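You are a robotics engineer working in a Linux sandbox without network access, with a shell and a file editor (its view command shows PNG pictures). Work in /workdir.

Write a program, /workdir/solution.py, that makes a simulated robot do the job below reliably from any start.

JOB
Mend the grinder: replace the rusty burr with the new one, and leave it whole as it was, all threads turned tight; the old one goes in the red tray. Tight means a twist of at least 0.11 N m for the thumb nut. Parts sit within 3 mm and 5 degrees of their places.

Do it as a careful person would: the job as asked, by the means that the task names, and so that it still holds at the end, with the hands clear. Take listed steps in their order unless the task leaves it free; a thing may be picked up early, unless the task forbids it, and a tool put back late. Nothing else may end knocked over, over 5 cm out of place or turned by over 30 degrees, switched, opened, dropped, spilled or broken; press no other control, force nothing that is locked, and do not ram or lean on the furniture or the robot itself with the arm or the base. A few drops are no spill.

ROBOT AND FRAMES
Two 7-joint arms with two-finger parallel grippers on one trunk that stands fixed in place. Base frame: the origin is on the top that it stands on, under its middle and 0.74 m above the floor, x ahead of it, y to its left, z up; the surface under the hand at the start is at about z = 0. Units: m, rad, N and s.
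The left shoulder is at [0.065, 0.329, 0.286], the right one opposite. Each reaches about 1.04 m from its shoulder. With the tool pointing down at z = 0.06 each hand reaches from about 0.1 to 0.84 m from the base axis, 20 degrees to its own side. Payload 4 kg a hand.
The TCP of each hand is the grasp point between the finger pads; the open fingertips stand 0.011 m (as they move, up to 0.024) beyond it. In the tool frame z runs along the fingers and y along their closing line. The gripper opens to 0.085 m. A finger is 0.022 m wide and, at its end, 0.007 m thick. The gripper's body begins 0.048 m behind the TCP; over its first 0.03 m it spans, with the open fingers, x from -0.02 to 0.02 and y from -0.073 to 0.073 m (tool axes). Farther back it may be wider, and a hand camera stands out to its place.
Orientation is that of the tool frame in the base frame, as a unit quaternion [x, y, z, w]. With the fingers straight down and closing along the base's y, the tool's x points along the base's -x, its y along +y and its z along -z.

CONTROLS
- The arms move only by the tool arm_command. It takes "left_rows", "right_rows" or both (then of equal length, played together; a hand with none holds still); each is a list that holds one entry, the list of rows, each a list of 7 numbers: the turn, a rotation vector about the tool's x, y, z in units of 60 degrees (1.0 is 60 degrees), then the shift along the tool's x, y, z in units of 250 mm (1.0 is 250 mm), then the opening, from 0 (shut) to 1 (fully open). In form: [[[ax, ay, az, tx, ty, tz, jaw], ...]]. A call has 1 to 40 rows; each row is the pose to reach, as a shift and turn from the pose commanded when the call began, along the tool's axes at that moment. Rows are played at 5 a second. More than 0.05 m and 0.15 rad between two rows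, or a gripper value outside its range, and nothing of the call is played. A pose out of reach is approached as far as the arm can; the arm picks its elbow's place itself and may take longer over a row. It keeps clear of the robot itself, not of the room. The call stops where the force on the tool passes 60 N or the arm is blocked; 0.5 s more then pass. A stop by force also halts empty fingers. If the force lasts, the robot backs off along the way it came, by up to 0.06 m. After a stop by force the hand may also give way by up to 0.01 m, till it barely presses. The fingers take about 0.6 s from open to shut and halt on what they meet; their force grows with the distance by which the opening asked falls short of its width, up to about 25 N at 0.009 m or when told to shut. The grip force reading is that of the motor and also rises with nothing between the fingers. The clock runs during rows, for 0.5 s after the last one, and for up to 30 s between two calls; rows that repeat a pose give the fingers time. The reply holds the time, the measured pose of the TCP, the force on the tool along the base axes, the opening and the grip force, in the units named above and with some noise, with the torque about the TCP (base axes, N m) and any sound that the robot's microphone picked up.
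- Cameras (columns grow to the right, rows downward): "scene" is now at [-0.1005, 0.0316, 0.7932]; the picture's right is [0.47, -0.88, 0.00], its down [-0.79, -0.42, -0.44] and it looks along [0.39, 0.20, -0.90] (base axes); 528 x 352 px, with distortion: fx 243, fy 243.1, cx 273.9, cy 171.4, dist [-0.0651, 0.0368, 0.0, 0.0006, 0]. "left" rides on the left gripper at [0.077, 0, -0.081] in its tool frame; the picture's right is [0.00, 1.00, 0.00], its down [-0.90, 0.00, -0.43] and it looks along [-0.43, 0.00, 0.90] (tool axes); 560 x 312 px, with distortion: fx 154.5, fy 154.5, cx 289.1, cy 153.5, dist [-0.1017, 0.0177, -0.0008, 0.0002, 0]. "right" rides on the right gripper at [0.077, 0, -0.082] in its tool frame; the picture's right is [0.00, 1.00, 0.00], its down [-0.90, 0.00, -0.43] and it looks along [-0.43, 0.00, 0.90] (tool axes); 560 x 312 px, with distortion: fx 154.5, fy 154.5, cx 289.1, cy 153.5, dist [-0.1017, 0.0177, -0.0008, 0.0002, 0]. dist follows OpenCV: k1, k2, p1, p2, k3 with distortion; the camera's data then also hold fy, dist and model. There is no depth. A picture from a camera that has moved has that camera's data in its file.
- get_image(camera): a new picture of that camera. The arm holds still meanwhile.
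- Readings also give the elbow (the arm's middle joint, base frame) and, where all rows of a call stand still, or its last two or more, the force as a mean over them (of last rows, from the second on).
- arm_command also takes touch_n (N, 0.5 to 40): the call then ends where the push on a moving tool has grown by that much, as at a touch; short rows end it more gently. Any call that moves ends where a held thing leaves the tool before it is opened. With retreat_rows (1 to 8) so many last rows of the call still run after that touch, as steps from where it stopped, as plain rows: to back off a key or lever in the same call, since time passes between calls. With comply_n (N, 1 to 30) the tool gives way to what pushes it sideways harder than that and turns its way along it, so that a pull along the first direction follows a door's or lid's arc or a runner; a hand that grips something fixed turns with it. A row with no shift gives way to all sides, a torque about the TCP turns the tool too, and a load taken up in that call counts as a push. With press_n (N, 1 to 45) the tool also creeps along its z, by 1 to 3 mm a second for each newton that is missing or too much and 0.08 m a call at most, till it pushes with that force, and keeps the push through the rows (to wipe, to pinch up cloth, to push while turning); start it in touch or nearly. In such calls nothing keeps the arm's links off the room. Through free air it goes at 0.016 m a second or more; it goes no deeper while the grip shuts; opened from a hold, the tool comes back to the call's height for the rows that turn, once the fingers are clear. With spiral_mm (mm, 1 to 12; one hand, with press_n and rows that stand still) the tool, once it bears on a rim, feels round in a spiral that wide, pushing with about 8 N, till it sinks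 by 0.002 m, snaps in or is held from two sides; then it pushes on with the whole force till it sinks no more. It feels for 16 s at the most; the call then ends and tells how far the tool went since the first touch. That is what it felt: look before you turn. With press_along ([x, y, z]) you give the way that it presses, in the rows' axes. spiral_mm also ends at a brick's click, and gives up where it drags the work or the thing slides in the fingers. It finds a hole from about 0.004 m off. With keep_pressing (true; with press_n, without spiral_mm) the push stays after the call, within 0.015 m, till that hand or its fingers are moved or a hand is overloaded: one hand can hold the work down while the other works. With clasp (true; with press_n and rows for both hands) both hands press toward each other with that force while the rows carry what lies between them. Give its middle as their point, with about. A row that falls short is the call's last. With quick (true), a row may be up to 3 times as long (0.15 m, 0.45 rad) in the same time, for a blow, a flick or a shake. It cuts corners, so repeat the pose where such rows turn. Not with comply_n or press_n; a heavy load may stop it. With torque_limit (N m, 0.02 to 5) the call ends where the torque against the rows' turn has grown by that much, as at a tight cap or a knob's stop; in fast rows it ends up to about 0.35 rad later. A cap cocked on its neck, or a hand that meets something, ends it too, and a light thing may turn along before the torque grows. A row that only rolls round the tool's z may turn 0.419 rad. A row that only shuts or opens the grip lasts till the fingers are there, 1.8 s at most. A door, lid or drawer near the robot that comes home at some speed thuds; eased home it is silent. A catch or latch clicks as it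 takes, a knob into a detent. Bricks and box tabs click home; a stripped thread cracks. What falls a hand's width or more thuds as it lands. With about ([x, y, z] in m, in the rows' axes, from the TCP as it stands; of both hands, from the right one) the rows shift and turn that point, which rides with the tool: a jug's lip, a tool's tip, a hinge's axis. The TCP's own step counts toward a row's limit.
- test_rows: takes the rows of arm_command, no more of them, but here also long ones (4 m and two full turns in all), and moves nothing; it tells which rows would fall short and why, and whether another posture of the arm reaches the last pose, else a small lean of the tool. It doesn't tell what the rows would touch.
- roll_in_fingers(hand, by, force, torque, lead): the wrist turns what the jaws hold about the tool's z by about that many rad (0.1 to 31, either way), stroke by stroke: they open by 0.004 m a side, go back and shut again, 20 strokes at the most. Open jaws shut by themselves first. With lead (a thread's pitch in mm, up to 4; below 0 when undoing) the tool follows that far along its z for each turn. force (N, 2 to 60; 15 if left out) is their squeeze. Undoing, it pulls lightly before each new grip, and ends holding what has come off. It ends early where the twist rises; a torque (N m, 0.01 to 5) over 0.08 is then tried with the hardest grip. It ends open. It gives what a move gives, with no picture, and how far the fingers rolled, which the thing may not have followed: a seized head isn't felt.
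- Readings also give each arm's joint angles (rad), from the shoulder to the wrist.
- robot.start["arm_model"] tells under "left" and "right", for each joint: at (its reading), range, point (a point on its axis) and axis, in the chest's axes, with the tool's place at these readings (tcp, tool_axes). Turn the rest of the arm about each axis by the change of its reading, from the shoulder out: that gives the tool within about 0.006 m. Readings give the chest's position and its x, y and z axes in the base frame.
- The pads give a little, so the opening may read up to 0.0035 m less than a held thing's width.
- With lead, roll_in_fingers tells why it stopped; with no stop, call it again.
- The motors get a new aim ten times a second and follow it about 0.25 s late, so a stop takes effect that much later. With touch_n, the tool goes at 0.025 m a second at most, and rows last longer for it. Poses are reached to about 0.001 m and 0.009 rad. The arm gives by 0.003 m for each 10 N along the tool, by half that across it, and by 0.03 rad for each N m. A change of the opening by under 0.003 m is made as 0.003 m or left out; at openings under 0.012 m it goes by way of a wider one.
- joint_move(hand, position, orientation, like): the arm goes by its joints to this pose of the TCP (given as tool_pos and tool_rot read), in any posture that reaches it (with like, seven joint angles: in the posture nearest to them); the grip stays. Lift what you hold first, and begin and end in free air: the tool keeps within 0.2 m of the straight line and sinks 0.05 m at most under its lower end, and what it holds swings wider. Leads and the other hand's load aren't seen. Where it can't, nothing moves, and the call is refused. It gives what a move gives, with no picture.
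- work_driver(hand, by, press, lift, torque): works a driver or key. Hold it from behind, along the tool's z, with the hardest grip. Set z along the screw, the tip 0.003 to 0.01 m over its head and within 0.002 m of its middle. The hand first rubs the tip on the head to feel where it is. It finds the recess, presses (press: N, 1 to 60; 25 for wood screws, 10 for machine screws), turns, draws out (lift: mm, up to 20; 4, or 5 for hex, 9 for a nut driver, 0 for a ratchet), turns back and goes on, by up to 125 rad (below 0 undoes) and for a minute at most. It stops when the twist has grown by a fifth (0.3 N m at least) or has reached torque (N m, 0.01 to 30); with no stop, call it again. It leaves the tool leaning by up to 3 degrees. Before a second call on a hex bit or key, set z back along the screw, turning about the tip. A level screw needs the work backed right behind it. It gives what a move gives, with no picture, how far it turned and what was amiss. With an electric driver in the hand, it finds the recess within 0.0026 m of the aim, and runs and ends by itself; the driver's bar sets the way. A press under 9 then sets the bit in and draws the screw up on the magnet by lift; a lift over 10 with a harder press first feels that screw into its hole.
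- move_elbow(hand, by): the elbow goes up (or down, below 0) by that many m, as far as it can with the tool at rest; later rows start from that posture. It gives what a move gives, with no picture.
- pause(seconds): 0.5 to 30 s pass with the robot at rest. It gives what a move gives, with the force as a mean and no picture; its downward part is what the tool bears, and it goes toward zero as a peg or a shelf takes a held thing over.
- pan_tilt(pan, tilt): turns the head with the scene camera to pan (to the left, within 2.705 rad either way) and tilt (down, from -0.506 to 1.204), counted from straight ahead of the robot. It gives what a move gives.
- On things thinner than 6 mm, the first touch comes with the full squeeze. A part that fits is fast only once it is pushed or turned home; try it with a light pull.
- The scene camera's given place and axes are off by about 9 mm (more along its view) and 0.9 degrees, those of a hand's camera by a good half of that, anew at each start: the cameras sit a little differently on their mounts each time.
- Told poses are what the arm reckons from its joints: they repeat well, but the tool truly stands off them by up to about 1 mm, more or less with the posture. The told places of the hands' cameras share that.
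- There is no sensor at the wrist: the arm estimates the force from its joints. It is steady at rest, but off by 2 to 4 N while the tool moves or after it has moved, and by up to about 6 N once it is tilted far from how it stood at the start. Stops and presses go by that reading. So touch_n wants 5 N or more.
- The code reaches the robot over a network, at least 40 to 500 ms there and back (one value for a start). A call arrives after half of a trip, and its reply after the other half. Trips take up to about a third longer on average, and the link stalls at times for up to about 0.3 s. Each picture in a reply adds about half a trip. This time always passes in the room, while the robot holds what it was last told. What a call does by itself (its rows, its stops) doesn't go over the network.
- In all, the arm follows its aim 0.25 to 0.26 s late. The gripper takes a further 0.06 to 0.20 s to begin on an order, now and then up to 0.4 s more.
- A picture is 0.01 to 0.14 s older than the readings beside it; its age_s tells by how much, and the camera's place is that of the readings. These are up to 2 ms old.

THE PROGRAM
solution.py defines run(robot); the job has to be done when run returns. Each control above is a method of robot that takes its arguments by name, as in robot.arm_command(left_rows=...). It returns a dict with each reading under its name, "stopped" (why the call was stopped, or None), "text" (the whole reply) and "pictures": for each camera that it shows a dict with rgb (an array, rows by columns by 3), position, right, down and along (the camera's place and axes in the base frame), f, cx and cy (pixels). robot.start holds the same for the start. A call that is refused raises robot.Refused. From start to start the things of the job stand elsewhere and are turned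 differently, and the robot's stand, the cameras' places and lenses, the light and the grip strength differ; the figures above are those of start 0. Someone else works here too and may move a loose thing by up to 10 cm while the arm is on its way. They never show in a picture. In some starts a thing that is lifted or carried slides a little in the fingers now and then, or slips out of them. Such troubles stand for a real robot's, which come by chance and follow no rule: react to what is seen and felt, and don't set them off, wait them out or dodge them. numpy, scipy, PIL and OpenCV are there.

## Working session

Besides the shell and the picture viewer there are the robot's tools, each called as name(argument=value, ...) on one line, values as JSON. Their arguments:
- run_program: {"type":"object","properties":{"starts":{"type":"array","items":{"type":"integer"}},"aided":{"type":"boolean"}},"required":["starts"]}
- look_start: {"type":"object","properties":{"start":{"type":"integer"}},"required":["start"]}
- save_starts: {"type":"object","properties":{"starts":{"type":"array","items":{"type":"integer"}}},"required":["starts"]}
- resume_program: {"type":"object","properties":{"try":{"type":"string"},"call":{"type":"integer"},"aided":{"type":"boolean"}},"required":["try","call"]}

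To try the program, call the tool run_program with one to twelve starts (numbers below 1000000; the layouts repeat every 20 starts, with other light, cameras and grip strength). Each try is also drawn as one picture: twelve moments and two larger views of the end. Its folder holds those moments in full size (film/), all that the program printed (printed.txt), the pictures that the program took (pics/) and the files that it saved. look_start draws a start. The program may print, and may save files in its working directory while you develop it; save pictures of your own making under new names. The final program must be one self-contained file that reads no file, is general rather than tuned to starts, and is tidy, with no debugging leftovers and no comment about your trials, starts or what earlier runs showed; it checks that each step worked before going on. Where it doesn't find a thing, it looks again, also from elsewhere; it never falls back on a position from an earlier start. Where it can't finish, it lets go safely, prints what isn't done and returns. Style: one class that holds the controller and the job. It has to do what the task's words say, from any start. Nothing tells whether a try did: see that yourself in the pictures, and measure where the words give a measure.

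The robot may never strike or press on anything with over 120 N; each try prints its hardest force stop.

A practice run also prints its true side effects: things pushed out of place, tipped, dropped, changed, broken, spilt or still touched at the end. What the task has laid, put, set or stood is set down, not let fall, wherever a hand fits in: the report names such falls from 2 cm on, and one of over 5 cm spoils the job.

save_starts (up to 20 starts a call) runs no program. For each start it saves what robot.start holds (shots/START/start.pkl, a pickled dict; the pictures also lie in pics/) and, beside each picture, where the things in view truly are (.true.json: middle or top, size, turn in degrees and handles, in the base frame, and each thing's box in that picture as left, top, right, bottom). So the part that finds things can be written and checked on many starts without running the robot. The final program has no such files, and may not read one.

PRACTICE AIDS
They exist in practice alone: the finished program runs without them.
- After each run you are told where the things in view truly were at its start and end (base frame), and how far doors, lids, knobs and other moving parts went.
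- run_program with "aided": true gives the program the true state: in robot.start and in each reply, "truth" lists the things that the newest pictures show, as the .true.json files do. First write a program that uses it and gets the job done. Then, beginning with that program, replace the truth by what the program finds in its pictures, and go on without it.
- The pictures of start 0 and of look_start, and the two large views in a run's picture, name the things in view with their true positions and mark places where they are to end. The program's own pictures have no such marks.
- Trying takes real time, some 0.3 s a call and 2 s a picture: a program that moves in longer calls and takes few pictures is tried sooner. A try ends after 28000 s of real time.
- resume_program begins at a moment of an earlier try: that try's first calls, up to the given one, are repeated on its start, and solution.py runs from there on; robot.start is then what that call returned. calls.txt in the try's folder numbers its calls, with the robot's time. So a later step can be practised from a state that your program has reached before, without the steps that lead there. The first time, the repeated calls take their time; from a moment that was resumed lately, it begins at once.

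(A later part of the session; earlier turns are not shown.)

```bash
        return np.arctan2(span[..., 1], span[..., 0]) + math.pi

    def effort(self, part, where, z, yaw, posts):
        """How awkward it is to see and to grip a part at a place with some heading."""
        over = OVER_MILL if z > 0.03 else OVER_TABLE
        stances = [self.gripping(part, where, z, yaw), self.viewing(part, where, over, yaw),
                   self.viewing(part, where, OVER_MILL, yaw), self.gripping(part, where, OVER_MILL, yaw)]
        return (sum(self.strain(stance) + self.crowding(stance, posts) for stance in stances)
                + 0.03 * (yaw - self.easy_yaw(where)) ** 2)

    def best_yaw(self, part, pose, z):
        """The best heading for a grip, and its effort. The crank is gripped along its arm."""
        easy = self.easy_yaw(pose)
        if part is self.crank:
            turns = np.array([part.turn] if part is self.held else [0.0, math.pi])
            yaws = easy + wrap(pose[2] + turns - easy)
        else:
            yaws = easy + np.linspace(-2.6, 2.6, 27)
        efforts = self.effort(part, pose, z, yaws, self.posts(pose))
        return yaws[efforts.argmin()], efforts.min()

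    def choose_hand(self):
        efforts = {}
        for self.hand in self.arms:
            places = [(part, self.mill, part.seat) for part in self.parts]
            places += [(self.rusty, self.trays[RED], 0.0), (self.new, self.trays[BLUE], 0.0)]
            elbow = self.posture(self.gripping(self.nut, self.mill, self.nut.seat, 0.0))[1]
            efforts[self.hand] = (sum(self.best_yaw(*place)[1] for place in places)
                                  + max(0.3 - self.on_map(self.to_wall, elbow[None])[0], 0) * 20)
        self.hand = min(efforts, key=efforts.get)
        return efforts

    def free_spot(self, part):
        """A bare place near the grinder to lay a part, and the heading to do it with."""
        cells = np.argwhere(self.free[::2, ::2] > min(part.radius, 0.07) + 0.025)
        spots, posts = cells * 2 * MAP_CELL + MAP_CORNER, self.posts()
        for x, y, radius, _ in posts:
            spots = spots[norm(spots - (x, y)) > radius + part.radius + 0.035]
        if not len(spots):
            raise RuntimeError(f"there is no room for the {part.name}")
        yaws = self.easy_yaw(spots)[:, None] + np.linspace(-2.0, 2.0, 11)
        efforts = self.effort(part, spots[:, None], 0.0, yaws, posts)
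        efforts += (2 * norm(spots - self.mill[:2])
                    + 10 * np.maximum(part.radius + 0.07 - self.on_map(self.free, spots), 0))[:, None]
        k, j = np.unravel_index(efforts.argmin(), efforts.shape)
        return np.r_[spots[k], yaws[k, j] - part.turn], yaws[k, j]

    def stroke_range(self):
        """The least and the greatest heading between which the hand can turn on the nut."""
        yaws = self.easy_yaw(self.mill) + np.linspace(-2.5, 2.5, 51)
        stances = self.gripping(self.nut, self.mill, self.nut.seat, yaws)
        crowding = self.crowding(stances, self.posts(self.mill))
        runs = ndimage.label(crowding <= max(0.5, np.percentile(crowding, 35)))[0]
        return yaws[runs == np.bincount(runs[runs > 0]).argmax()][[0, -1]]

    # ------------------------------------------------------------------ moving

    @staticmethod
    def tool_pose(hand, reading):
        return (np.array(reading[f"{hand}_tool_pos"], float),
                Rotation.from_quat(reading[f"{hand}_tool_rot"]).as_matrix())

    @property
    def gap(self):
        return self.reading[f"{self.hand}_finger_gap"]

    @property
    def joints(self):
        return np.array(self.reading[f"{self.hand}_joint angles"])

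    def holds(self, part):
        return abs(self.gap - part.width) < min(0.003, 0.6 * part.width)

    def take_stock(self, reading, goal=None, yaw=None):
        """Notes where the hand is. Its turn counts as commanded unless it fell short of the goal."""
        self.reading = reading
        tcp, self.axes = self.tool_pose(self.hand, reading)
        arrived = (goal is not None and not reading["stopped"] and "out of reach" not in reading["text"]
                   and norm(tcp - goal[:3]) < 0.008 and np.abs(self.axes - tool_axes(goal)).max() < 0.04)
        if arrived:
            self.here, self.axes = np.r_[tcp, goal[3:]], tool_axes(goal)
        else:
            yaw = self.here[3] if yaw is None else yaw
            yaw += wrap(math.atan2(-self.axes[0, 1], self.axes[1, 1]) - yaw)
            self.here = np.r_[tcp, yaw, math.atan2(self.axes[2, 0], -self.axes[2, 2])]
        if self.held and not self.holds(self.held):
            lost, self.held = self.held, None
            raise LookupError(f"the {lost.name} has left the fingers")
        return arrived

    def play(self, turns, shifts, goal, **options):
        rows = [[*map(float, turn / math.radians(60)), *map(float, shift / 0.25), self.opening / JAW_SPAN]
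                for turn, shift in zip(turns, shifts)]
        reading = self.robot.arm_command(**{f"{self.hand}_rows": [rows]}, **options)
        return self.take_stock(reading, goal, (self.here[3] + goal[3]) / 2)

    def move(self, *stances, step=0.04, **options):
        """Goes straight from stance to stance; tells whether it got to the last."""
        path = [self.here]
        for stance in stances:
            change = stance - path[-1]
            count = math.ceil(max(norm(change[:3]) / step, norm(change[3:]) / 0.135, 0.1))
            path += list(np.linspace(path[-1], stance, count + 1)[1:])
        path = np.array(path[1:])
        while len(path):
            count = max(np.cumprod(np.abs(path[:40, 3] - self.here[3]) < 2.8).sum(), 1)
            rows, path = path[:count], path[count:]
            turns = Rotation.from_matrix(self.axes.T @ tool_axes(rows)).as_rotvec()
            if not self.play(turns, (rows[:, :3] - self.here[:3]) @ self.axes, rows[-1], **options):
                return False
        return True

    def twist(self, yaw, climb=0.0, **options):
        """Rolls the upright hand to a heading, and then lets it follow the thread."""
        angles = np.linspace(0, self.here[3] - yaw, math.ceil(abs(yaw - self.here[3]) / 0.41) + 1)
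        angles = np.r_[angles[1:], angles[-1]]
        shifts = np.zeros((len(angles), 3))
        shifts[-1, 2] = -climb
        goal = np.r_[self.here[:2], self.here[2] + climb, yaw, 0.0]
        return self.play(angles[:, None] * UP, shifts, goal, **options)

    def set_jaws(self, opening):
        self.opening, self.held = opening, None
        self.play([np.zeros(3)], [np.zeros(3)], self.here)

    def joint_move(self, hand, tcp, axes, like):
        try:
            self.reading = self.robot.joint_move(
                hand=hand, position=tcp.tolist(), like=np.asarray(like, float).tolist(),
                orientation=Rotation.from_matrix(axes).as_quat().tolist())
        except self.robot.Refused:
            return False
        return not self.reading["stopped"]

    def take_up(self, hand):
        """Makes a hand the working one."""
        self.hand = hand
        tcp = self.tool_pose(hand, self.reading)[0]
        self.take_stock(self.reading, yaw=float(self.easy_yaw(tcp)))

    def stow(self, hand):
        """Stands an arm upright, high over the table."""
        arm, angles = self.arms[hand], np.array(self.reading[f"{hand}_joint angles"])
        toward = self.arms[hand].shoulder * [1, -1, 0] + [0.5, 0, 0]
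        angles[1:6] = 0, wrap(angles[0] - arm.side * math.atan2(toward[1], toward[0])), 0.6, 0, 1.2
        if not self.joint_move(hand, *self.forward(arm, angles), angles):
            working = self.hand
            self.take_up(hand)
            self.move(np.r_[0.3, arm.shoulder[1], 0.6, self.here[3], 0.0])
            self.take_up(working)

    def swing_to(self, goal):
        """Goes by the joints, high over everything, into the elbow-up posture over a stance."""
        high = np.r_[goal[:2], max(goal[2], OVER_LEAFLET + 0.05), goal[3:]]
        self.move(self.here + rise(max(high[2] - self.here[2], 0)))
        done = self.joint_move(self.hand, high[:3], tool_axes(high), self.posture(high)[0])
        self.take_stock(self.reading, high, high[3] if done else None)

    def route(self, goal):
        """Stances that lead up, round the robot's mast and shoulder, and down to a goal."""
        change = goal - self.here
        count = math.ceil(max(norm(change[:2]) / 0.033, norm(change[3:]) / 0.13, 1))
        path = np.linspace(self.here, goal, count + 1)
        for centre in (np.zeros(2), self.arms[self.hand].shoulder[:2]):
            away = path[:, :2] - centre
            push = np.maximum(0.22 / norm(away) - 1, 0) * np.sin(np.linspace(0, math.pi, count + 1))
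            path[:, :2] += away * (push * min(norm(change[:2]) / 0.2, 1))[:, None]
        foot = OVER_MILL if self.on_map(self.to_leaflet, path).min() > 0.06 else OVER_LEAFLET
        path[:, 2] = np.maximum(path[:, 2], foot + (self.held.hold if self.held else 0.025))
        return [*path, goal] if path[-1, 2] > goal[2] else list(path)

    def travel(self, goal):
        """Goes to a stance over everything in between, and keeps the elbow up."""
        for attempt in range(3):
            if attempt == 2:
                self.swing_to(goal)
            arrived = self.move(*self.route(goal))
            if not arrived or abs(self.joints[2]) > 0.9:
                self.take_stock(self.robot.move_elbow(hand=self.hand, by=0.3), self.here)
            if arrived and norm(self.here[:3] - goal[:3]) < 0.008:
                return
        raise RuntimeError(f"the {self.hand} hand can't get to {np.round(goal[:3], 2)}")

    def line_up(self, stance):
        """Comes down to a stance and trims away the sideways error."""
        self.move(stance)
        for _ in range(2):
            if norm(self.here[:2] - stance[:2]) > 0.0004:
                self.move(stance)

    def lower(self, stance):
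        """Goes down gently until it gets there or touches; tells how far above it stays."""
        if not self.move(stance, touch_n=6) and self.here[2] > stance[2] + 0.007:
            self.move(stance, touch_n=7)
        return self.here[2] - stance[2]

    def feel_for_hole(self, radius=3):
        """Presses down lightly and feels round until the held part sinks."""
        self.play(np.zeros((2, 3)), np.zeros((2, 3)), self.here, press_n=8, spiral_mm=radius,
                  press_along=(-UP @ self.axes).tolist())
        self.take_stock(self.reading)

    # ----------------------------------------------------------------- finding

    def other_views(self):
        """Pictures from further places, for what the first ones don't show."""
        for pan in (0.0, 0.7, -0.7):
            self.robot.pan_tilt(pan=pan, tilt=1.05)
            yield self.look("scene")
        for hand, arm in self.arms.items():
            self.take_up(hand)
            start = self.here.copy()
            for x, y in ((0.25, 0.9), (0.45, 0.6), (0.25, 0.4)):
                where = np.array([x, y * arm.shoulder[1]])
                self.move(self.here + rise(max(0.4 - self.here[2], 0)),
                          self.stance(where, 0.4, self.here[3], 0.4))
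                yield self.look()
            self.move(start)

    def survey(self):
        """Finds the grinder and both trays, and maps the table."""
        wanted = {"grinder": MILL_MARKS, RED: TRAY_MARKS[RED], BLUE: TRAY_MARKS[BLUE]}
        best = {key: (None, 0.55) for key in wanted}
        first = [self.develop(*item) for item in self.robot.start["pictures"].items()]
        further = self.other_views()
        while first or any(pose is None for pose, _ in best.values()):
            view = first.pop() if first else next(further, None)
            if view is None:
                raise RuntimeError("the grinder or one of the trays is nowhere to be seen")
            self.views.append(view)
            for key, marks in wanted.items():
                found = self.search(view, marks, (0.4, 0.0, 0.0), span=0.75, step=0.004)
                best[key] = max(best[key], found, key=lambda item: item[1])
        self.mill = best.pop("grinder")[0]
        self.trays = {colour: pose for colour, (pose, _) in best.items()}
        self.draw_map()

    def find_box(self, view, span=0.15):
        """The pose of the grinder's box in a view from above, or None."""
        pose, score = self.search(view, BOX_MARKS, self.mill, span=span,
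                                  turns=np.radians(np.arange(-45, 45, 3)))
        return pose if score > 0.55 else None

    def locate_mill(self, part):
        """Measures the grinder from straight above; gives the heading for a part's grip and the view."""
        for attempt in range(5):
            yaw = self.best_yaw(part, self.mill, part.seat)[0]
            self.travel(self.viewing(part, self.mill, OVER_MILL + 0.04 * max(attempt - 1, 0), yaw))
            view = self.look()
            pose = self.find_box(view, 0.15 + 0.03 * attempt)
            if pose is None:
                continue
            pose, _, quality = self.measure(view, [BOX_OUTLINE], pose)
            moved, self.mill = norm(pose[:2] - self.mill[:2]), pose
            if moved < 0.012 and quality > 0.4:
                return (yaw if part is not self.crank else self.best_yaw(part, pose, part.seat)[0]), view
        raise RuntimeError("the grinder can't be made out")

    def calibration_stances(self):
        """Views of the grinder from three headings and with a lean, as far apart as there is room."""
        yaws = self.easy_yaw(self.mill) + np.linspace(-2.3, 2.3, 24)
        upright = self.stance(self.mill, 0.215, yaws, 0.0, 0.077)
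        costs = self.strain(upright) + self.crowding(upright, self.posts(self.mill))
        ways = np.exp(1j * yaws)
        total = sum(np.ix_(costs, costs, costs)) + np.abs(sum(np.ix_(ways, ways, ways))) ** 2
        low, middle, high = sorted(np.unravel_index(total.argmin(), total.shape))
        leaning = self.stance(self.mill, 0.225, self.best_yaw(self.ring, self.mill, self.ring.seat)[0],
                              self.ring.lean, 0.035)
        return [upright[high], upright[middle], upright[low], leaning, upright[middle] + rise(0.07)]

    def calibrate(self):
        """Learns how the hand's camera truly sits, and how the grinder and its crank stand."""
        self.swing_to(self.viewing(self.nut, self.mill, OVER_LEAFLET, self.best_yaw(
            self.nut, self.mill, self.nut.seat)[0]))
        for _ in range(3):
            view = self.look()
            pose, score = self.search(view, MILL_MARKS, self.mill, span=0.2, step=0.002)
            if score > 0.55:
                self.mill = pose
            views, poses = [view], []
            for stance in self.calibration_stances():
                self.travel(stance)
                view = self.look()
                pose = self.find_box(view)
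                if pose is None or norm(pose[:2] - self.mill[:2]) > 0.025:
                    break
                views.append(view)
                poses.append(self.measure(view, [BOX_OUTLINE], pose)[0])
                self.mill[2] = poses[-1][2]
            else:
                mount, pose, misfit = self.solve_mount(views[1:], poses)
                if misfit < 0.5:
                    break
        else:
            raise RuntimeError("the grinder can't be measured")
        self.mounts[self.hand] = mount
        for view in self.views + views:
            self.remount(view, self.mounts[view.camera])
        ways = [pose + [0, 0, k * math.pi / 2] for k in range(4)]
        self.mill = max(ways, key=lambda way: sum(
            self.share(view, self.crank.marks[2], way, self.crank.seat) for view in views))
        self.views += views
        self.draw_map()

    def find_part(self, view, part, near, z, span=0.15):
        """The pose of a part that stands upright at some height, or None."""
        turns = np.radians(np.arange(-180, 180, 3)) if part is self.crank else (0.0,)
        pose, score = self.search(view, part.marks, near, z, span, turns=turns)
        if score < 0.6:
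            return None
        pose, _, quality = self.measure(view, part.outlines, pose, z)
        return pose if quality > 0.4 else None

    def locate_part(self, part):
        """Measures a part that lies loose from straight above; gives the heading for its grip."""
        higher = 0.0
        for _ in range(6):
            yaw = self.best_yaw(part, part.pose, part.z)[0]
            middle = part.pose[:2] + (part is self.crank) * 0.04 * heading(part.pose[2])[:2]
            self.travel(self.viewing(part, middle, OVER_TABLE + higher, yaw))
            pose = self.find_part(self.look(), part, part.pose, part.z, 0.15 + higher)
            if pose is None:
                higher += 0.05
                continue
            moved, part.pose = norm(pose[:2] - part.pose[:2]), pose
            best = self.best_yaw(part, pose, part.z)[0]
            if moved < 0.012 and not higher and (part is not self.crank or abs(best - yaw) < 0.3):
                return best if part is self.crank else yaw
            higher = 0.0
        raise RuntimeError(f"the {part.name} can't be found standing upright")

    def locate_tray(self, colour, part):
        """Measures a tray from above; gives the heading at which to work in it."""
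        for attempt in range(4):
            near = self.trays[colour]
            yaw = self.best_yaw(part, near, 0.0)[0]
            self.travel(self.viewing(part, near, OVER_MILL + 0.03 * attempt, yaw))
            pose, score = self.search(self.look(), TRAY_MARKS[colour], near, span=0.2, step=0.002)
            if score > 0.55:
                self.trays[colour] = pose
                if norm(pose[:2] - near[:2]) < 0.03:
                    return yaw
        raise RuntimeError("a tray can't be made out")

    def shows_on_mill(self, view, part):
        """Whether a part is seen in its place on the spindle."""
        if part is self.crank:
            return self.share(view, part.marks[1], self.mill, part.seat) > 0.5
        if part is self.new:
            return self.share(view, self.rusty.marks[1], self.mill, part.seat) < 0.3
        return self.share(view, part.marks[0], self.mill, part.seat) > 0.5

    # ---------------------------------------------------------------- handling

    def grasp(self, part):
        """Finds a part, on the spindle or loose, and shuts the fingers on it."""
        for _ in range(4):
            self.opening = part.opening
            if part.pose is None:
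                yaw, pose, over = self.locate_mill(part)[0], self.mill, OVER_MILL
            else:
                yaw, pose, over = self.locate_part(part), part.pose, OVER_TABLE
            if part is self.nut and part.pose is None:
                yaw = self.stroke_range()[0]
                self.travel(self.gripping(part, pose, over, yaw))
            grip = self.gripping(part, pose, part.z, yaw)
            above = self.gripping(part, pose, over, yaw)
            self.move(above)
            if self.lower(grip + rise(0.015)) < 0.002 and self.lower(grip) < 0.002:
                part.off = (self.here[:3] - grip[:3]) @ heading(yaw)
                self.set_jaws(0.0)
                if self.holds(part):
                    self.held = part
                    if part is self.crank:
                        part.turn = math.pi * round(abs(wrap(yaw - pose[2])) / math.pi)
                    return
                self.set_jaws(part.opening)
            self.move(np.r_[self.here[:2], above[2:]])
        raise RuntimeError(f"the {part.name} can't be gripped")

    def let_go(self, part, over):
        self.set_jaws(part.opening)
        self.move(np.r_[self.here[:2], over + part.hold, self.here[3:]])

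    def pull_off(self, part):
        """Draws the held part straight up off the spindle."""
        clear = self.here + rise(SPINDLE_TOP + 0.004 - part.seat)
        if clear[2] > OVER_MILL + part.hold:
            clear[2] = OVER_MILL + part.hold
        if not self.move(clear, step=0.008):
            raise RuntimeError(f"the {part.name} doesn't come off the spindle")

    def set_down(self, part, pose, z, yaw):
        """Stands the held part at a place below; tells whether it met the ground there."""
        rest = self.gripping(part, pose, z, yaw)
        self.move(rest + rise(max(self.here[2] - rest[2], OVER_TABLE)), rest + rise(0.04))
        if self.lower(rest - rise(0.008)) > 0.02:
            self.move(rest + rise(OVER_TABLE))
            return False
        part.pose, part.z = np.array(pose), z
        self.let_go(part, OVER_TABLE)
        return True

    def lay_aside(self, part):
        """Stands the held part on a bare piece of the table."""
        for _ in range(5):
            spot, yaw = self.free_spot(part)
            self.travel(self.viewing(part, spot, OVER_MILL - 0.06, yaw))
            view = self.look()
            kinds = self.sample(view, np.isin(view.kinds, [RED, BLUE, WOOD, PALE]), self.placed(
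                circle(min(part.radius, 0.05) + 0.01, 0.0, gap=1.3), np.r_[spot[:2], yaw])[0])
            if kinds.mean() < 0.1 and self.set_down(part, spot, 0.0, yaw):
                return
            self.blocked.append((*spot[:2], 0.03, 0.04))
        raise RuntimeError(f"there is no room for the {part.name}")

    def scrap(self, part):
        """Stands the held part in the red tray."""
        for _ in range(3):
            yaw = self.locate_tray(RED, part)
            if self.set_down(part, self.trays[RED], 0.004, yaw):
                return
        raise RuntimeError(f"the {part.name} can't be set down in the red tray")

    def put_on(self, part, seat):
        """Slides the held part down the spindle; tells whether its foot got to that height."""
        yaw = self.locate_mill(part)[0]
        if part is self.nut:
            yaw = self.stroke_range()[1]
            self.travel(self.gripping(part, self.mill, OVER_MILL, yaw))
        home = self.gripping(part, self.mill, seat, yaw)
        self.move(self.gripping(part, self.mill, OVER_MILL, yaw))
        self.line_up(self.gripping(part, self.mill, SPINDLE_TOP + 0.012, yaw))
        slack = 0.0025 if part is self.nut else 0.005
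        aim = home - rise(0.004)
        if part in (self.ring, self.hopper):
            for nudge in [np.zeros(3), *circle(0.0012, 0, 5)[0], *circle(0.0025, 0, 8)[0]]:
                aim[:2] = home[:2] + nudge[:2]
                if nudge.any():
                    self.move(self.here + rise(0.004))
                    self.line_up(np.r_[aim[:2], self.here[2], aim[3:]])
                if self.lower(aim) < 0.004 + slack:
                    return True
            return False
        for attempt in range(4):
            if attempt and self.here[2] > home[2] + slack:
                self.feel_for_hole()
                aim[:2] = self.here[:2]
            if self.lower(aim) < 0.004 + slack:
                return True
        return False

    def build_in(self, part):
        """Puts the held part in its place on the spindle and lets go of it there."""
        if not self.put_on(part, part.seat):
            self.move(np.r_[self.here[:2], OVER_MILL + part.hold, self.here[3:]], step=0.008)
            self.lay_aside(part)
            return False
        part.pose, part.z = None, part.seat
        self.let_go(part, OVER_MILL)
        return self.shows_on_mill(self.locate_mill(part)[1], part)

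    def nut_is_free(self):
        """Tries the held nut with a light pull, and lets it back if it is on its thread."""
        start, force = self.here.copy(), self.reading[f"{self.hand}_ft_force"][2]
        for pull in (0.0025, 0.005):
            self.move(start + rise(pull))
            if (start[2] + pull - self.here[2] > 0.0012
                    or force - self.reading[f"{self.hand}_ft_force"][2] > 4):
                self.move(self.here - rise(0.0025))
                return False
        return True

    def unscrew(self):
        """Turns the held nut stroke by stroke until it comes off."""
        low, high = self.stroke_range()
        for _ in range(math.ceil(12 * math.tau / (high - low))):
            self.twist(high, PITCH * (high - self.here[3]) / math.tau)
            if self.nut_is_free():
                return
            self.set_jaws(self.nut.opening)
            self.twist(low)
            self.set_jaws(0.0)
            if not self.holds(self.nut):
                raise LookupError("the thumb nut isn't between the fingers")
            self.held = self.nut
        raise RuntimeError("the thumb nut doesn't come off")

    def screw_on(self, nut):
        """Starts the held nut on its thread and turns it tight."""
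        for _ in range(3):
            if self.put_on(nut, nut.seat + 0.0065):
                low, high = self.stroke_range()
                self.twist(low, -PITCH * (self.here[3] - low) / math.tau, torque_limit=TIGHT)
                if not self.nut_is_free():
                    break
            self.move(np.r_[self.here[:2], OVER_MILL + nut.hold, self.here[3:]])
        else:
            self.lay_aside(nut)
            return False
        nut.pose, nut.z = None, nut.seat
        for _ in range(math.ceil(12 * math.tau / (high - low))):
            self.set_jaws(nut.opening)
            self.twist(high)
            self.set_jaws(0.0)
            if not self.holds(nut):
                raise LookupError("the thumb nut isn't between the fingers")
            if not self.twist(low, -PITCH * (high - low) / math.tau, torque_limit=TIGHT) and self.tighten():
                self.let_go(nut, OVER_MILL)
                return True
        raise RuntimeError("the thumb nut doesn't get tight")

    def tighten(self):
        """Tries the nut with the full twist, twice over; tells whether it stood."""
        low, high = self.stroke_range()
        self.set_jaws(self.nut.opening)
        self.twist((low + high) / 2 + 0.3)
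        for _ in range(2):
            self.take_stock(self.robot.roll_in_fingers(
                hand=self.hand, by=1.2, force=25, torque=TIGHT, lead=1000 * PITCH))
            if "rose to the torque" not in self.reading["text"]:
                return False
        return True

    def shift(self, part, deliver):
        """Takes a part from where it is and hands it to a step; goes after it if it slips."""
        for _ in range(5):
            try:
                self.grasp(part)
                if part is self.nut and part.pose is None:
                    self.unscrew()
                if part.pose is None:
                    self.pull_off(part)
                if deliver(part) is not False:
                    return
            except LookupError as loss:
                print(f"{loss}; looking for it")
                self.recover(part)
        raise RuntimeError(f"the {part.name} can't be brought to its place")

    def recover(self, part):
        """Finds out where a lost part has come to rest."""
        fell = np.r_[self.here[:2], self.here[3] - part.turn]
        self.let_go(part, max(OVER_MILL, self.here[2] - part.hold))
        if norm(fell[:2] - self.mill[:2]) < 0.08 and self.shows_on_mill(self.locate_mill(part)[1], part):
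            part.pose, part.z = None, part.seat
        else:
            part.pose, part.z = fell, 0.0

    # ----------------------------------------------------------------- the job

    def prepare(self):
        self.survey()
        self.choose_hand()
        self.take_up(self.hand)
        self.stow("left" if self.hand == "right" else "right")
        self.calibrate()

    def fetch_new_burr(self):
        self.locate_tray(BLUE, self.new)
        self.new.pose, self.new.z = self.trays[BLUE].copy(), 0.004
        self.shift(self.new, self.build_in)

    def withdraw(self):
        """Sets down what the hand still holds, and lifts the hand clear."""
        if self.here is None:
            return
        try:
            if self.held:
                self.lay_aside(self.held)
        except (RuntimeError, LookupError, self.robot.Refused):
            if self.held:
                self.move(np.r_[self.here[:2], self.held.hold - 0.01, self.here[3:]], touch_n=6)
        self.set_jaws(min(self.gap + 0.012, JAW_SPAN))
        self.move(self.here + rise(max(OVER_LEAFLET - self.here[2], 0)))

    def run(self):
        outer = [self.nut, self.crank, self.cover, self.hopper, self.ring]
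        steps = [("find the things", self.prepare, ())]
        steps += [(f"take off the {part.name}", self.shift, (part, self.lay_aside)) for part in outer]
        steps += [("put the rusty burr in the red tray", self.shift, (self.rusty, self.scrap)),
                  ("put in the new burr", self.fetch_new_burr, ())]
        steps += [(f"put back the {part.name}", self.shift, (part, self.build_in)) for part in outer[:0:-1]]
        steps += [("screw the thumb nut tight", self.shift, (self.nut, self.screw_on))]
        try:
            while steps:
                steps[0][1](*steps[0][2])
                steps.pop(0)
            print("The grinder is mended.")
        except (RuntimeError, self.robot.Refused) as trouble:
            print(f"Stopped: {trouble}. Not done: {'; '.join(step[0] for step in steps)}.")
        self.withdraw()


def run(robot):
    GrinderMender(robot).run()
EOF
cat > t2.py <<'EOF'
import pickle,sys,time,numpy as np,cv2
from main import *
import main, kin
from col import truth
np.set_printoptions(precision=3,suppress=True,linewidth=200)
ims=[]
for s in range(20):
    st=pickle.load(open(f'shots/{s}/start.pkl','rb')); T=truth(s)
    m=GrinderMender(Record(start=st)); t=time.time()
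    m.survey(); t1=time.time()-t
    sc={k:[round(float(m.search(v,mk,(0.4,0,0),span=0.75,step=0.004)[1]),2) for v in m.views] for k,mk in (('g',MILL_MARKS),('r',TRAY_MARKS[RED]),('b',TRAY_MARKS[BLUE]))}
    m.mill[2]=math.radians(T['coffee grinder']['yaw'])
    e=m.choose_hand()
    print(s,'%.1fs'%t1,m.mill[:2]-T['coffee grinder']['centre'][:2],m.trays[BLUE][:2]-T['new burr']['centre'][:2],m.trays[RED][:2],sc,{k:round(float(v),1) for k,v in e.items()})
    im=np.zeros(MAP_SHAPE+(3,),np.uint8)+60; im[m.free>0]=(0,120,0); im[m.to_leaflet==0]=(255,255,255); im[m.to_wall==0]=(200,120,120)
    im=cv2.resize(im,None,fx=2.5,fy=2.5,interpolation=cv2.INTER_NEAREST)
    px=lambda p:(int((p[1]-MAP_CORNER[1])*250),int((p[0]-MAP_CORNER[0])*250))
    out=[]
    for part in m.parts[:5]:
        y,c=m.best_yaw(part,m.mill,part.seat); m.held=part
        sp,yaw=m.free_spot(part); c2=m.effort(part,sp,0.0,np.array([yaw]),m.posts())[0]; part.pose=sp; part.z=0; m.held=None
        out.append('%s %.1f/%.1f sp %.1f/%.1f'%(part.name[:3],y-m.easy_yaw(m.mill),c,yaw-m.easy_yaw(sp),c2))
    print('    ',m.hand,*out,'red %.1f blue %.1f'%(m.best_yaw(m.rusty,m.trays[RED],0)[1],m.best_yaw(m.new,m.trays[BLUE],0)[1]),'stroke',m.stroke_range()-m.easy_yaw(m.mill),'cal',np.array([x[3] for x in m.calibration_stances()])-m.easy_yaw(m.mill),sep=' | ')
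    for x,y,r,h in m.posts(): cv2.circle(im,px((x,y)),int(r*250),(0,255,255) if h<0.1 else (0,0,255),1)
    cv2.circle(im,px(m.arms[m.hand].shoulder),8,(255,0,255),-1)
    im=im[::-1,::-1].copy(); cv2.putText(im,str(s),(5,25),0,0.8,(0,0,0),2); ims.append(im)
    A=kin.Arm(st,m.hand)
    for part in (m.nut,m.ring):
        g=m.gripping(part,m.mill,part.seat,m.easy_yaw(m.mill)+1.0); q=A.ik(g[:3],tool_axes(g)); 
        if q is not None and np.abs(q-m.posture(g)[0]).max()>0.15: print('  IK',q,m.posture(g)[0])
    q=np.random.uniform(-1,1,7); assert np.abs(A.fk(q)[0]-m.forward(m.arms[m.hand],q)[0]).max()<0.002
cv2.imwrite('pics/m1.png',np.vstack([np.hstack(ims[i:i+4]) for i in range(0,20,4)]))
EOF
python3 t2.py
```

```text
0 1.5s [0. 0.] [ 0.009 -0.004] [0.248 0.476] {'g': [0.78, 0.8, 0.85], 'r': [0.98, 0.9, 0.62], 'b': [0.9, 0.93, 1.0]} {'left': 16.3, 'right': 7.6}
     | right | thu 0.0/0.0 sp -0.4/0.0 | cra -0.3/0.0 sp 0.0/0.0 | cov 0.0/0.0 sp -0.8/0.0 | hop 0.0/0.0 sp 0.8/0.0 | rin 0.6/0.0 sp 0.8/0.1 | red 4.0 blue 3.0 | stroke | [-2.5  2.5] | cal | [ 1.7 -0.1 -1.9  0.6 -0.1]Traceback (most recent call last):
  File "/workdir/t2.py", line 27, in <module>
    A=kin.Arm(st,m.hand)
  File "/workdir/kin.py", line 11, in __init__
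    C, o = np.array(start['chest axes']).T, np.array(start['chest position'])
           ^^
NameError: name 'np' is not defined
```

View /workdir/pics/m1.png

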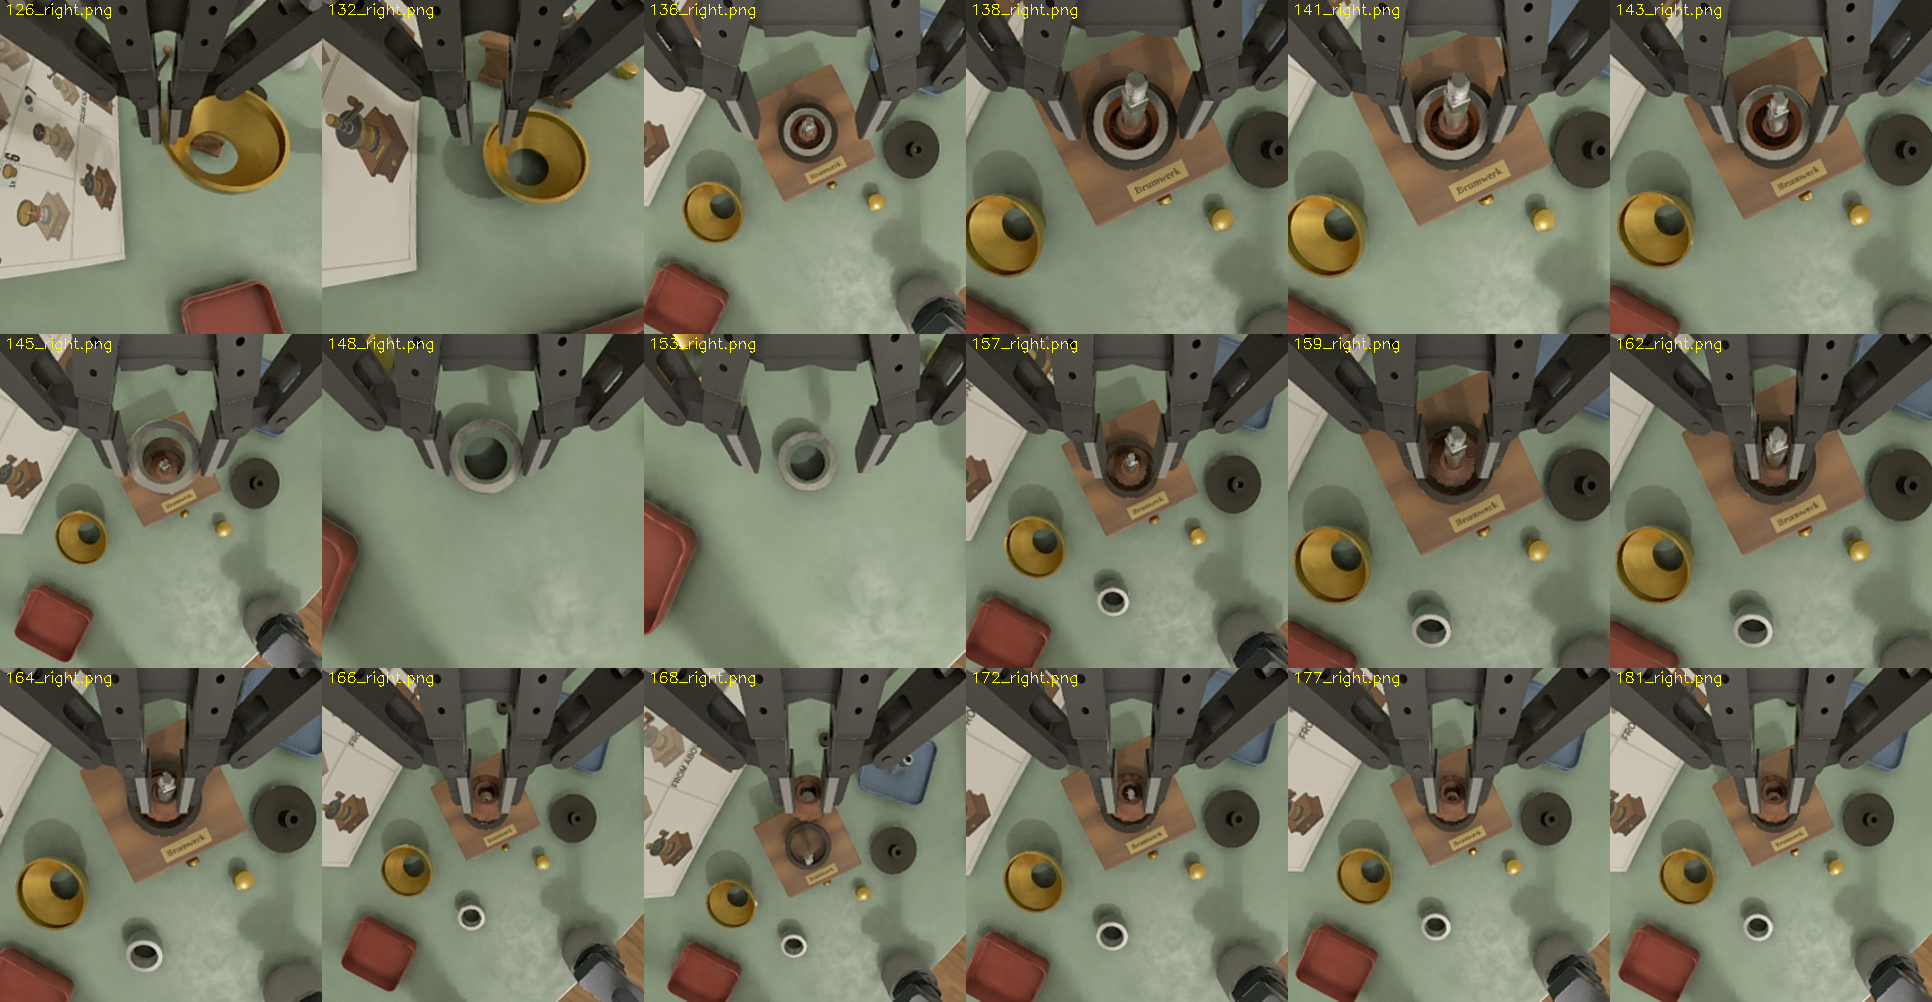

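```bash
cd /workdir && sed -i 's/^import main, kin/import main, kin; kin.np=np; kin.cv2=cv2; kin.math=math; kin.Rot=Rotation/' t2.py && python3 t2.py
```

```text
0 1.5s [0. 0.] [ 0.009 -0.004] [0.248 0.476] {'g': [0.78, 0.8, 0.85], 'r': [0.98, 0.9, 0.62], 'b': [0.9, 0.93, 1.0]} {'left': 16.3, 'right': 7.6}
     | right | thu 0.0/0.0 sp -0.4/0.0 | cra -0.3/0.0 sp 0.0/0.0 | cov 0.0/0.0 sp -0.8/0.0 | hop 0.0/0.0 sp 0.8/0.0 | rin 0.6/0.0 sp 0.8/0.1 | red 4.0 blue 3.0 | stroke | [-2.5  2.5] | cal | [ 1.7 -0.1 -1.9  0.6 -0.1]
1 1.5s [0.005 0.004] [0.007 0.007] [0.832 0.072] {'g': [0.86, 0.41, 0.89], 'r': [0.91, 0.94, 0.94], 'b': [1.01, 1.01, 1.01]} {'left': 3.2, 'right': 16.9}
     | left | thu 0.0/0.0 sp 0.0/0.0 | cra 0.8/0.0 sp 0.0/0.0 | cov 0.0/0.0 sp 0.4/0.0 | hop 0.0/0.0 sp 0.8/0.0 | rin -0.6/0.0 sp 1.2/0.5 | red 0.0 blue 0.9 | stroke | [-2.5  2.5] | cal | [ 1.9 -0.3 -2.3 -0.6 -0.3]
2 1.5s [-0.001  0.009] [0.007 0.002] [0.324 0.312] {'g': [0.78, 0.28, 0.88], 'r': [1.0, 0.82, 0.98], 'b': [0.99, 0.94, 1.0]} {'left': 2.6, 'right': 2.1}
     | right | thu 0.0/0.0 sp 1.2/0.1 | cra 0.1/0.0 sp 0.0/0.0 | cov 0.0/0.0 sp 2.0/0.1 | hop 0.0/0.0 sp 0.4/0.0 | rin 1.0/0.0 sp 1.6/0.1 | red 0.0 blue 1.3 | stroke | [-2.5  2.5] | cal | [ 2.1 -0.1 -2.1  1.  -0.1]
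3 1.6s [0.017 0.006] [-0.015 -0.003] [0.176 0.012] {'g': [0.84, 0.87, 0.89], 'r': [0.49, 0.89, 0.97], 'b': [0.38, 0.99, 0.96]} {'left': 1.2, 'right': 0.6}
     | right | thu 0.0/0.0 sp 0.0/0.0 | cra -0.0/0.0 sp -1.2/1.4 | cov 0.0/0.0 sp 0.4/0.0 | hop 0.0/0.0 sp 0.4/0.0 | rin -0.8/0.0 sp 1.6/0.3 | red 0.3 blue 0.0 | stroke | [-2.5  2.5] | cal | [ 2.3  0.1 -1.9 -0.8  0.1]
4 1.5s [0.012 0.004] [-0.006  0.   ] [0.216 0.28 ] {'g': [0.26, 0.33, 0.87], 'r': [0.73, 0.07, 0.99], 'b': [0.98, 0.99, 0.99]} {'left': 8.4, 'right': 5.3}
     | right | thu 0.0/0.0 sp 0.8/0.0 | cra 0.2/0.0 sp 0.8/0.0 | cov -0.2/0.0 sp 2.0/0.3 | hop -0.4/0.0 sp 0.8/0.0 | rin 1.4/0.4 sp 1.2/0.1 | red 0.0 blue 2.2 | stroke | [-2.5  2.5] | cal | [ 1.9 -0.3 -2.3  1.4 -0.3]
5 1.4s [-0.012  0.009] [-0.017  0.006] [0.272 0.308] {'g': [0.35, 0.38, 0.87], 'r': [0.96, 0.95, 0.99], 'b': [0.87, 0.85, 1.0]} {'left': 3.9, 'right': 5.4}
     | left | thu 0.0/0.0 sp -0.8/0.0 | cra 0.1/0.0 sp 0.0/0.0 | cov 0.0/0.0 sp -0.4/0.0 | hop 0.0/0.0 sp 2.0/0.1 | rin -1.0/0.0 sp -2.0/0.2 | red 3.2 blue 0.0 | stroke | [-2.5  2.5] | cal | [ 2.1  0.1 -2.1 -1.   0.1]
6 1.5s [-0.004  0.   ] [-0.002  0.003] [0.784 0.076] {'g': [0.87, 0.78, 0.83], 'r': [0.67, 0.98, 0.97], 'b': [0.35, 0.2, 1.0]} {'left': 4.9, 'right': 24.1}
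     | left | thu 0.0/0.0 sp 0.0/0.0 | cra 0.2/0.0 sp 0.8/0.0 | cov 0.0/0.0 sp -1.2/0.1 | hop 0.0/0.0 sp 0.8/0.2 | rin 0.8/0.0 sp 0.4/0.0 | red 0.0 blue 2.0 | stroke | [-2.5  2.5] | cal | [ 2.1 -0.1 -2.1  0.8 -0.1]
7 1.4s [-0.005  0.006] [0.001 0.005] [0.736 0.108] {'g': [0.85, 0.71, 0.84], 'r': [0.81, 0.87, 0.75], 'b': [1.0, 1.0, 1.0]} {'left': 5.7, 'right': 10.8}
     | left | thu 0.0/0.0 sp 0.4/0.0 | cra -0.1/0.0 sp -0.4/0.0 | cov 0.0/0.0 sp -0.8/0.1 | hop 0.0/0.0 sp 1.2/0.0 | rin -0.8/0.0 sp 0.8/0.4 | red 2.1 blue 1.2 | stroke | [-2.5  2.5] | cal | [ 1.9 -0.3 -2.3 -0.8 -0.3]
8 1.5s [-0.013 -0.001] [-0.007 -0.009] [0.34  0.296] {'g': [0.82, 0.83, 0.83], 'r': [1.0, 0.86, 1.0], 'b': [0.83, 0.75, 0.99]} {'left': 1.6, 'right': 4.7}
     | left | thu 0.0/0.0 sp 0.0/0.0 | cra -1.6/0.1 sp 0.0/0.0 | cov 0.0/0.0 sp -0.4/0.2 | hop 0.0/0.0 sp 1.6/0.1 | rin -0.8/0.0 sp 0.8/0.0 | red 1.4 blue 0.0 | stroke | [-2.5  2.5] | cal | [ 2.1 -0.1 -2.1 -0.8 -0.1]
9 1.5s [-0.005 -0.003] [ 0.022 -0.019] [0.724 0.112] {'g': [0.4, 0.87, 0.86], 'r': [0.91, 0.92, 0.88], 'b': [0.99, 1.01, 1.01]} {'left': 2.7, 'right': 0.8}
     | right | thu 0.0/0.0 sp 0.0/0.0 | cra -0.7/0.0 sp -1.6/5.3 | cov 0.0/0.0 sp 0.0/0.0 | hop 0.0/0.0 sp -0.8/0.4 | rin -0.6/0.0 sp -0.8/0.0 | red 0.6 blue 0.1 | stroke | [-2.5  2.5] | cal | [ 1.7  0.1 -1.7 -0.6  0.1]
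10 1.3s [0.    0.008] [-0.005 -0.003] [0.32 0.28] {'g': [0.61, 0.85, 0.87], 'r': [0.75, 0.99, 0.97], 'b': [0.72, 1.0, 1.0]} {'left': 2.2, 'right': 2.4}
     | left | thu 0.0/0.0 sp 0.0/0.0 | cra -1.0/0.0 sp 0.0/0.0 | cov 0.0/0.0 sp -0.4/0.3 | hop 0.0/0.0 sp -0.4/0.3 | rin -0.8/0.0 sp 0.4/0.0 | red 1.7 blue 0.4 | stroke | [-2.5  2.5] | cal | [ 2.1  0.1 -2.1 -0.8  0.1]
11 1.5s [ 0.007 -0.011] [ 0.005 -0.01 ] [0.22  0.224] {'g': [0.34, 0.34, 0.87], 'r': [0.73, 0.63, 0.99], 'b': [0.92, 0.9, 0.99]} {'left': 8.5, 'right': 5.3}
     | right | thu 0.0/0.0 sp 0.8/0.0 | cra 0.8/0.3 sp 0.0/0.0 | cov 0.0/0.0 sp 0.4/0.0 | hop 0.0/0.0 sp 0.0/0.0 | rin 1.2/0.2 sp 1.6/0.1 | red 0.0 blue 3.4 | stroke | [-2.5  1.1] | cal | [ 1.9 -0.1 -2.3  1.2 -0.1]
12 1.6s [0.   0.01] [0.005 0.005] [0.232 0.236] {'g': [0.81, 0.83, 0.83], 'r': [1.0, 0.99, 0.99], 'b': [0.98, 0.99, 0.96]} {'left': 4.8, 'right': 3.0}
     | right | thu 0.0/0.0 sp -0.4/0.0 | cra 0.6/0.0 sp -0.8/0.0 | cov 0.0/0.0 sp 0.0/0.3 | hop -0.4/0.0 sp 0.8/0.1 | rin -0.8/0.0 sp 1.2/0.1 | red 0.0 blue 2.9 | stroke | [-2.5  2.5] | cal | [ 2.1 -0.1 -2.1 -0.8 -0.1]
13 1.4s [0.004 0.016] [0.005 0.006] [0.284 0.308] {'g': [0.85, 0.8, 0.86], 'r': [1.0, 0.97, 0.99], 'b': [0.93, 1.0, 1.0]} {'left': 3.2, 'right': 3.7}
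     | left | thu 0.0/0.0 sp -1.2/0.0 | cra 0.1/0.0 sp 0.4/5.3 | cov 0.0/0.0 sp 0.0/0.3 | hop 0.0/0.0 sp -2.0/2.1 | rin -0.8/0.0 sp 1.2/0.1 | red 2.9 blue 0.0 | stroke | [-2.5  2.5] | cal | [ 2.1  0.1 -2.1 -0.8  0.1]
14 1.5s [0.012 0.005] [0.012 0.007] [0.3   0.328] {'g': [0.21, 0.29, 0.86], 'r': [0.99, 0.98, 0.99], 'b': [0.8, 0.94, 1.0]} {'left': 25.7, 'right': 26.7}
     | left | thu 1.0/1.0 sp -1.2/0.0 | cra -0.4/9.3 sp 0.0/0.0 | cov 1.0/4.7 sp -0.8/0.1 | hop 1.4/0.9 sp -0.4/0.0 | rin -1.8/2.4 sp -1.2/0.1 | red 2.3 blue 0.0 | stroke | [-2.5  2.5] | cal | [ 1.3 -1.1 -2.3 -1.8 -1.1]
15 1.6s [-0.008  0.005] [-0.008 -0.001] [0.232 0.24 ] {'g': [0.82, 0.61, 0.88], 'r': [1.0, 0.98, 0.99], 'b': [0.98, 0.99, 0.89]} {'left': 7.3, 'right': 5.9}
     | right | thu 0.0/0.0 sp 0.8/0.0 | cra -0.5/1.3 sp -0.8/0.0 | cov 0.0/0.0 sp 0.4/0.0 | hop 0.0/0.0 sp 1.6/0.4 | rin 1.0/0.0 sp 0.4/0.0 | red 0.0 blue 4.4 | stroke | [-2.5  2.5] | cal | [ 1.9 -0.1 -2.3  1.  -0.1]
16 1.5s [-0.006 -0.004] [0.004 0.017] [0.204 0.588] {'g': [0.8, 0.83, 0.81], 'r': [0.68, 0.31, 0.07], 'b': [1.0, 1.01, 1.01]} {'left': 15.3, 'right': 135.0}
     | left | thu -1.0/0.4 sp 0.4/0.0 | cra -2.4/2.2 sp 0.0/0.0 | cov -1.0/3.2 sp 1.6/0.1 | hop 1.4/0.1 sp 0.0/0.0 | rin 1.8/2.2 sp 0.8/0.0 | red 1.2 blue 0.2 | stroke | [-2.5  2.5] | cal | [ 2.3  0.9 -1.5  1.8  0.9]
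17 1.5s [0.004 0.002] [-0.004 -0.001] [ 0.152 -0.116] {'g': [0.84, 0.89, 0.9], 'r': [0.85, 0.91, 1.0], 'b': [0.59, 0.99, 0.93]} {'left': 1.0, 'right': 3.7}
     | left | thu 0.0/0.0 sp 0.4/0.0 | cra 0.1/0.0 sp 0.8/0.8 | cov 0.0/0.0 sp -0.4/0.0 | hop 0.0/0.0 sp 0.4/0.1 | rin -0.8/0.0 sp 1.2/0.0 | red 0.0 blue 0.3 | stroke | [-2.5  2.5] | cal | [ 2.3  0.3 -1.9 -0.8  0.3]
18 1.4s [-0.023  0.006] [ 0.    -0.007] [0.224 0.296] {'g': [0.86, 0.87, 0.87], 'r': [0.99, 0.99, 0.99], 'b': [0.95, 1.0, 1.0]} {'left': 6.3, 'right': 3.5}
     | right | thu 0.0/0.0 sp -0.4/0.0 | cra -0.1/0.0 sp 0.0/0.0 | cov 0.0/0.0 sp 0.4/0.0 | hop 0.0/0.0 sp 0.4/0.0 | rin 0.8/0.0 sp 1.2/0.0 | red 0.0 blue 3.3 | stroke | [-2.5  2.5] | cal | [ 2.1  0.1 -2.1  0.8  0.1]
19 1.5s [-0.009  0.005] [0.015 0.022] [0.696 0.064] {'g': [0.87, 0.84, 0.86], 'r': [0.61, 0.98, 0.92], 'b': [0.4, 0.69, 0.98]} {'left': 3.0, 'right': 0.4}
     | right | thu 0.0/0.0 sp 0.0/0.0 | cra -0.4/0.0 sp -0.4/0.0 | cov 0.0/0.0 sp 2.0/1.2 | hop 0.0/0.0 sp 1.6/0.7 | rin -0.6/0.0 sp -0.4/0.2 | red 0.0 blue 0.3 | stroke | [-2.5  2.5] | cal | [ 1.9 -0.1 -1.9 -0.6 -0.1]
```

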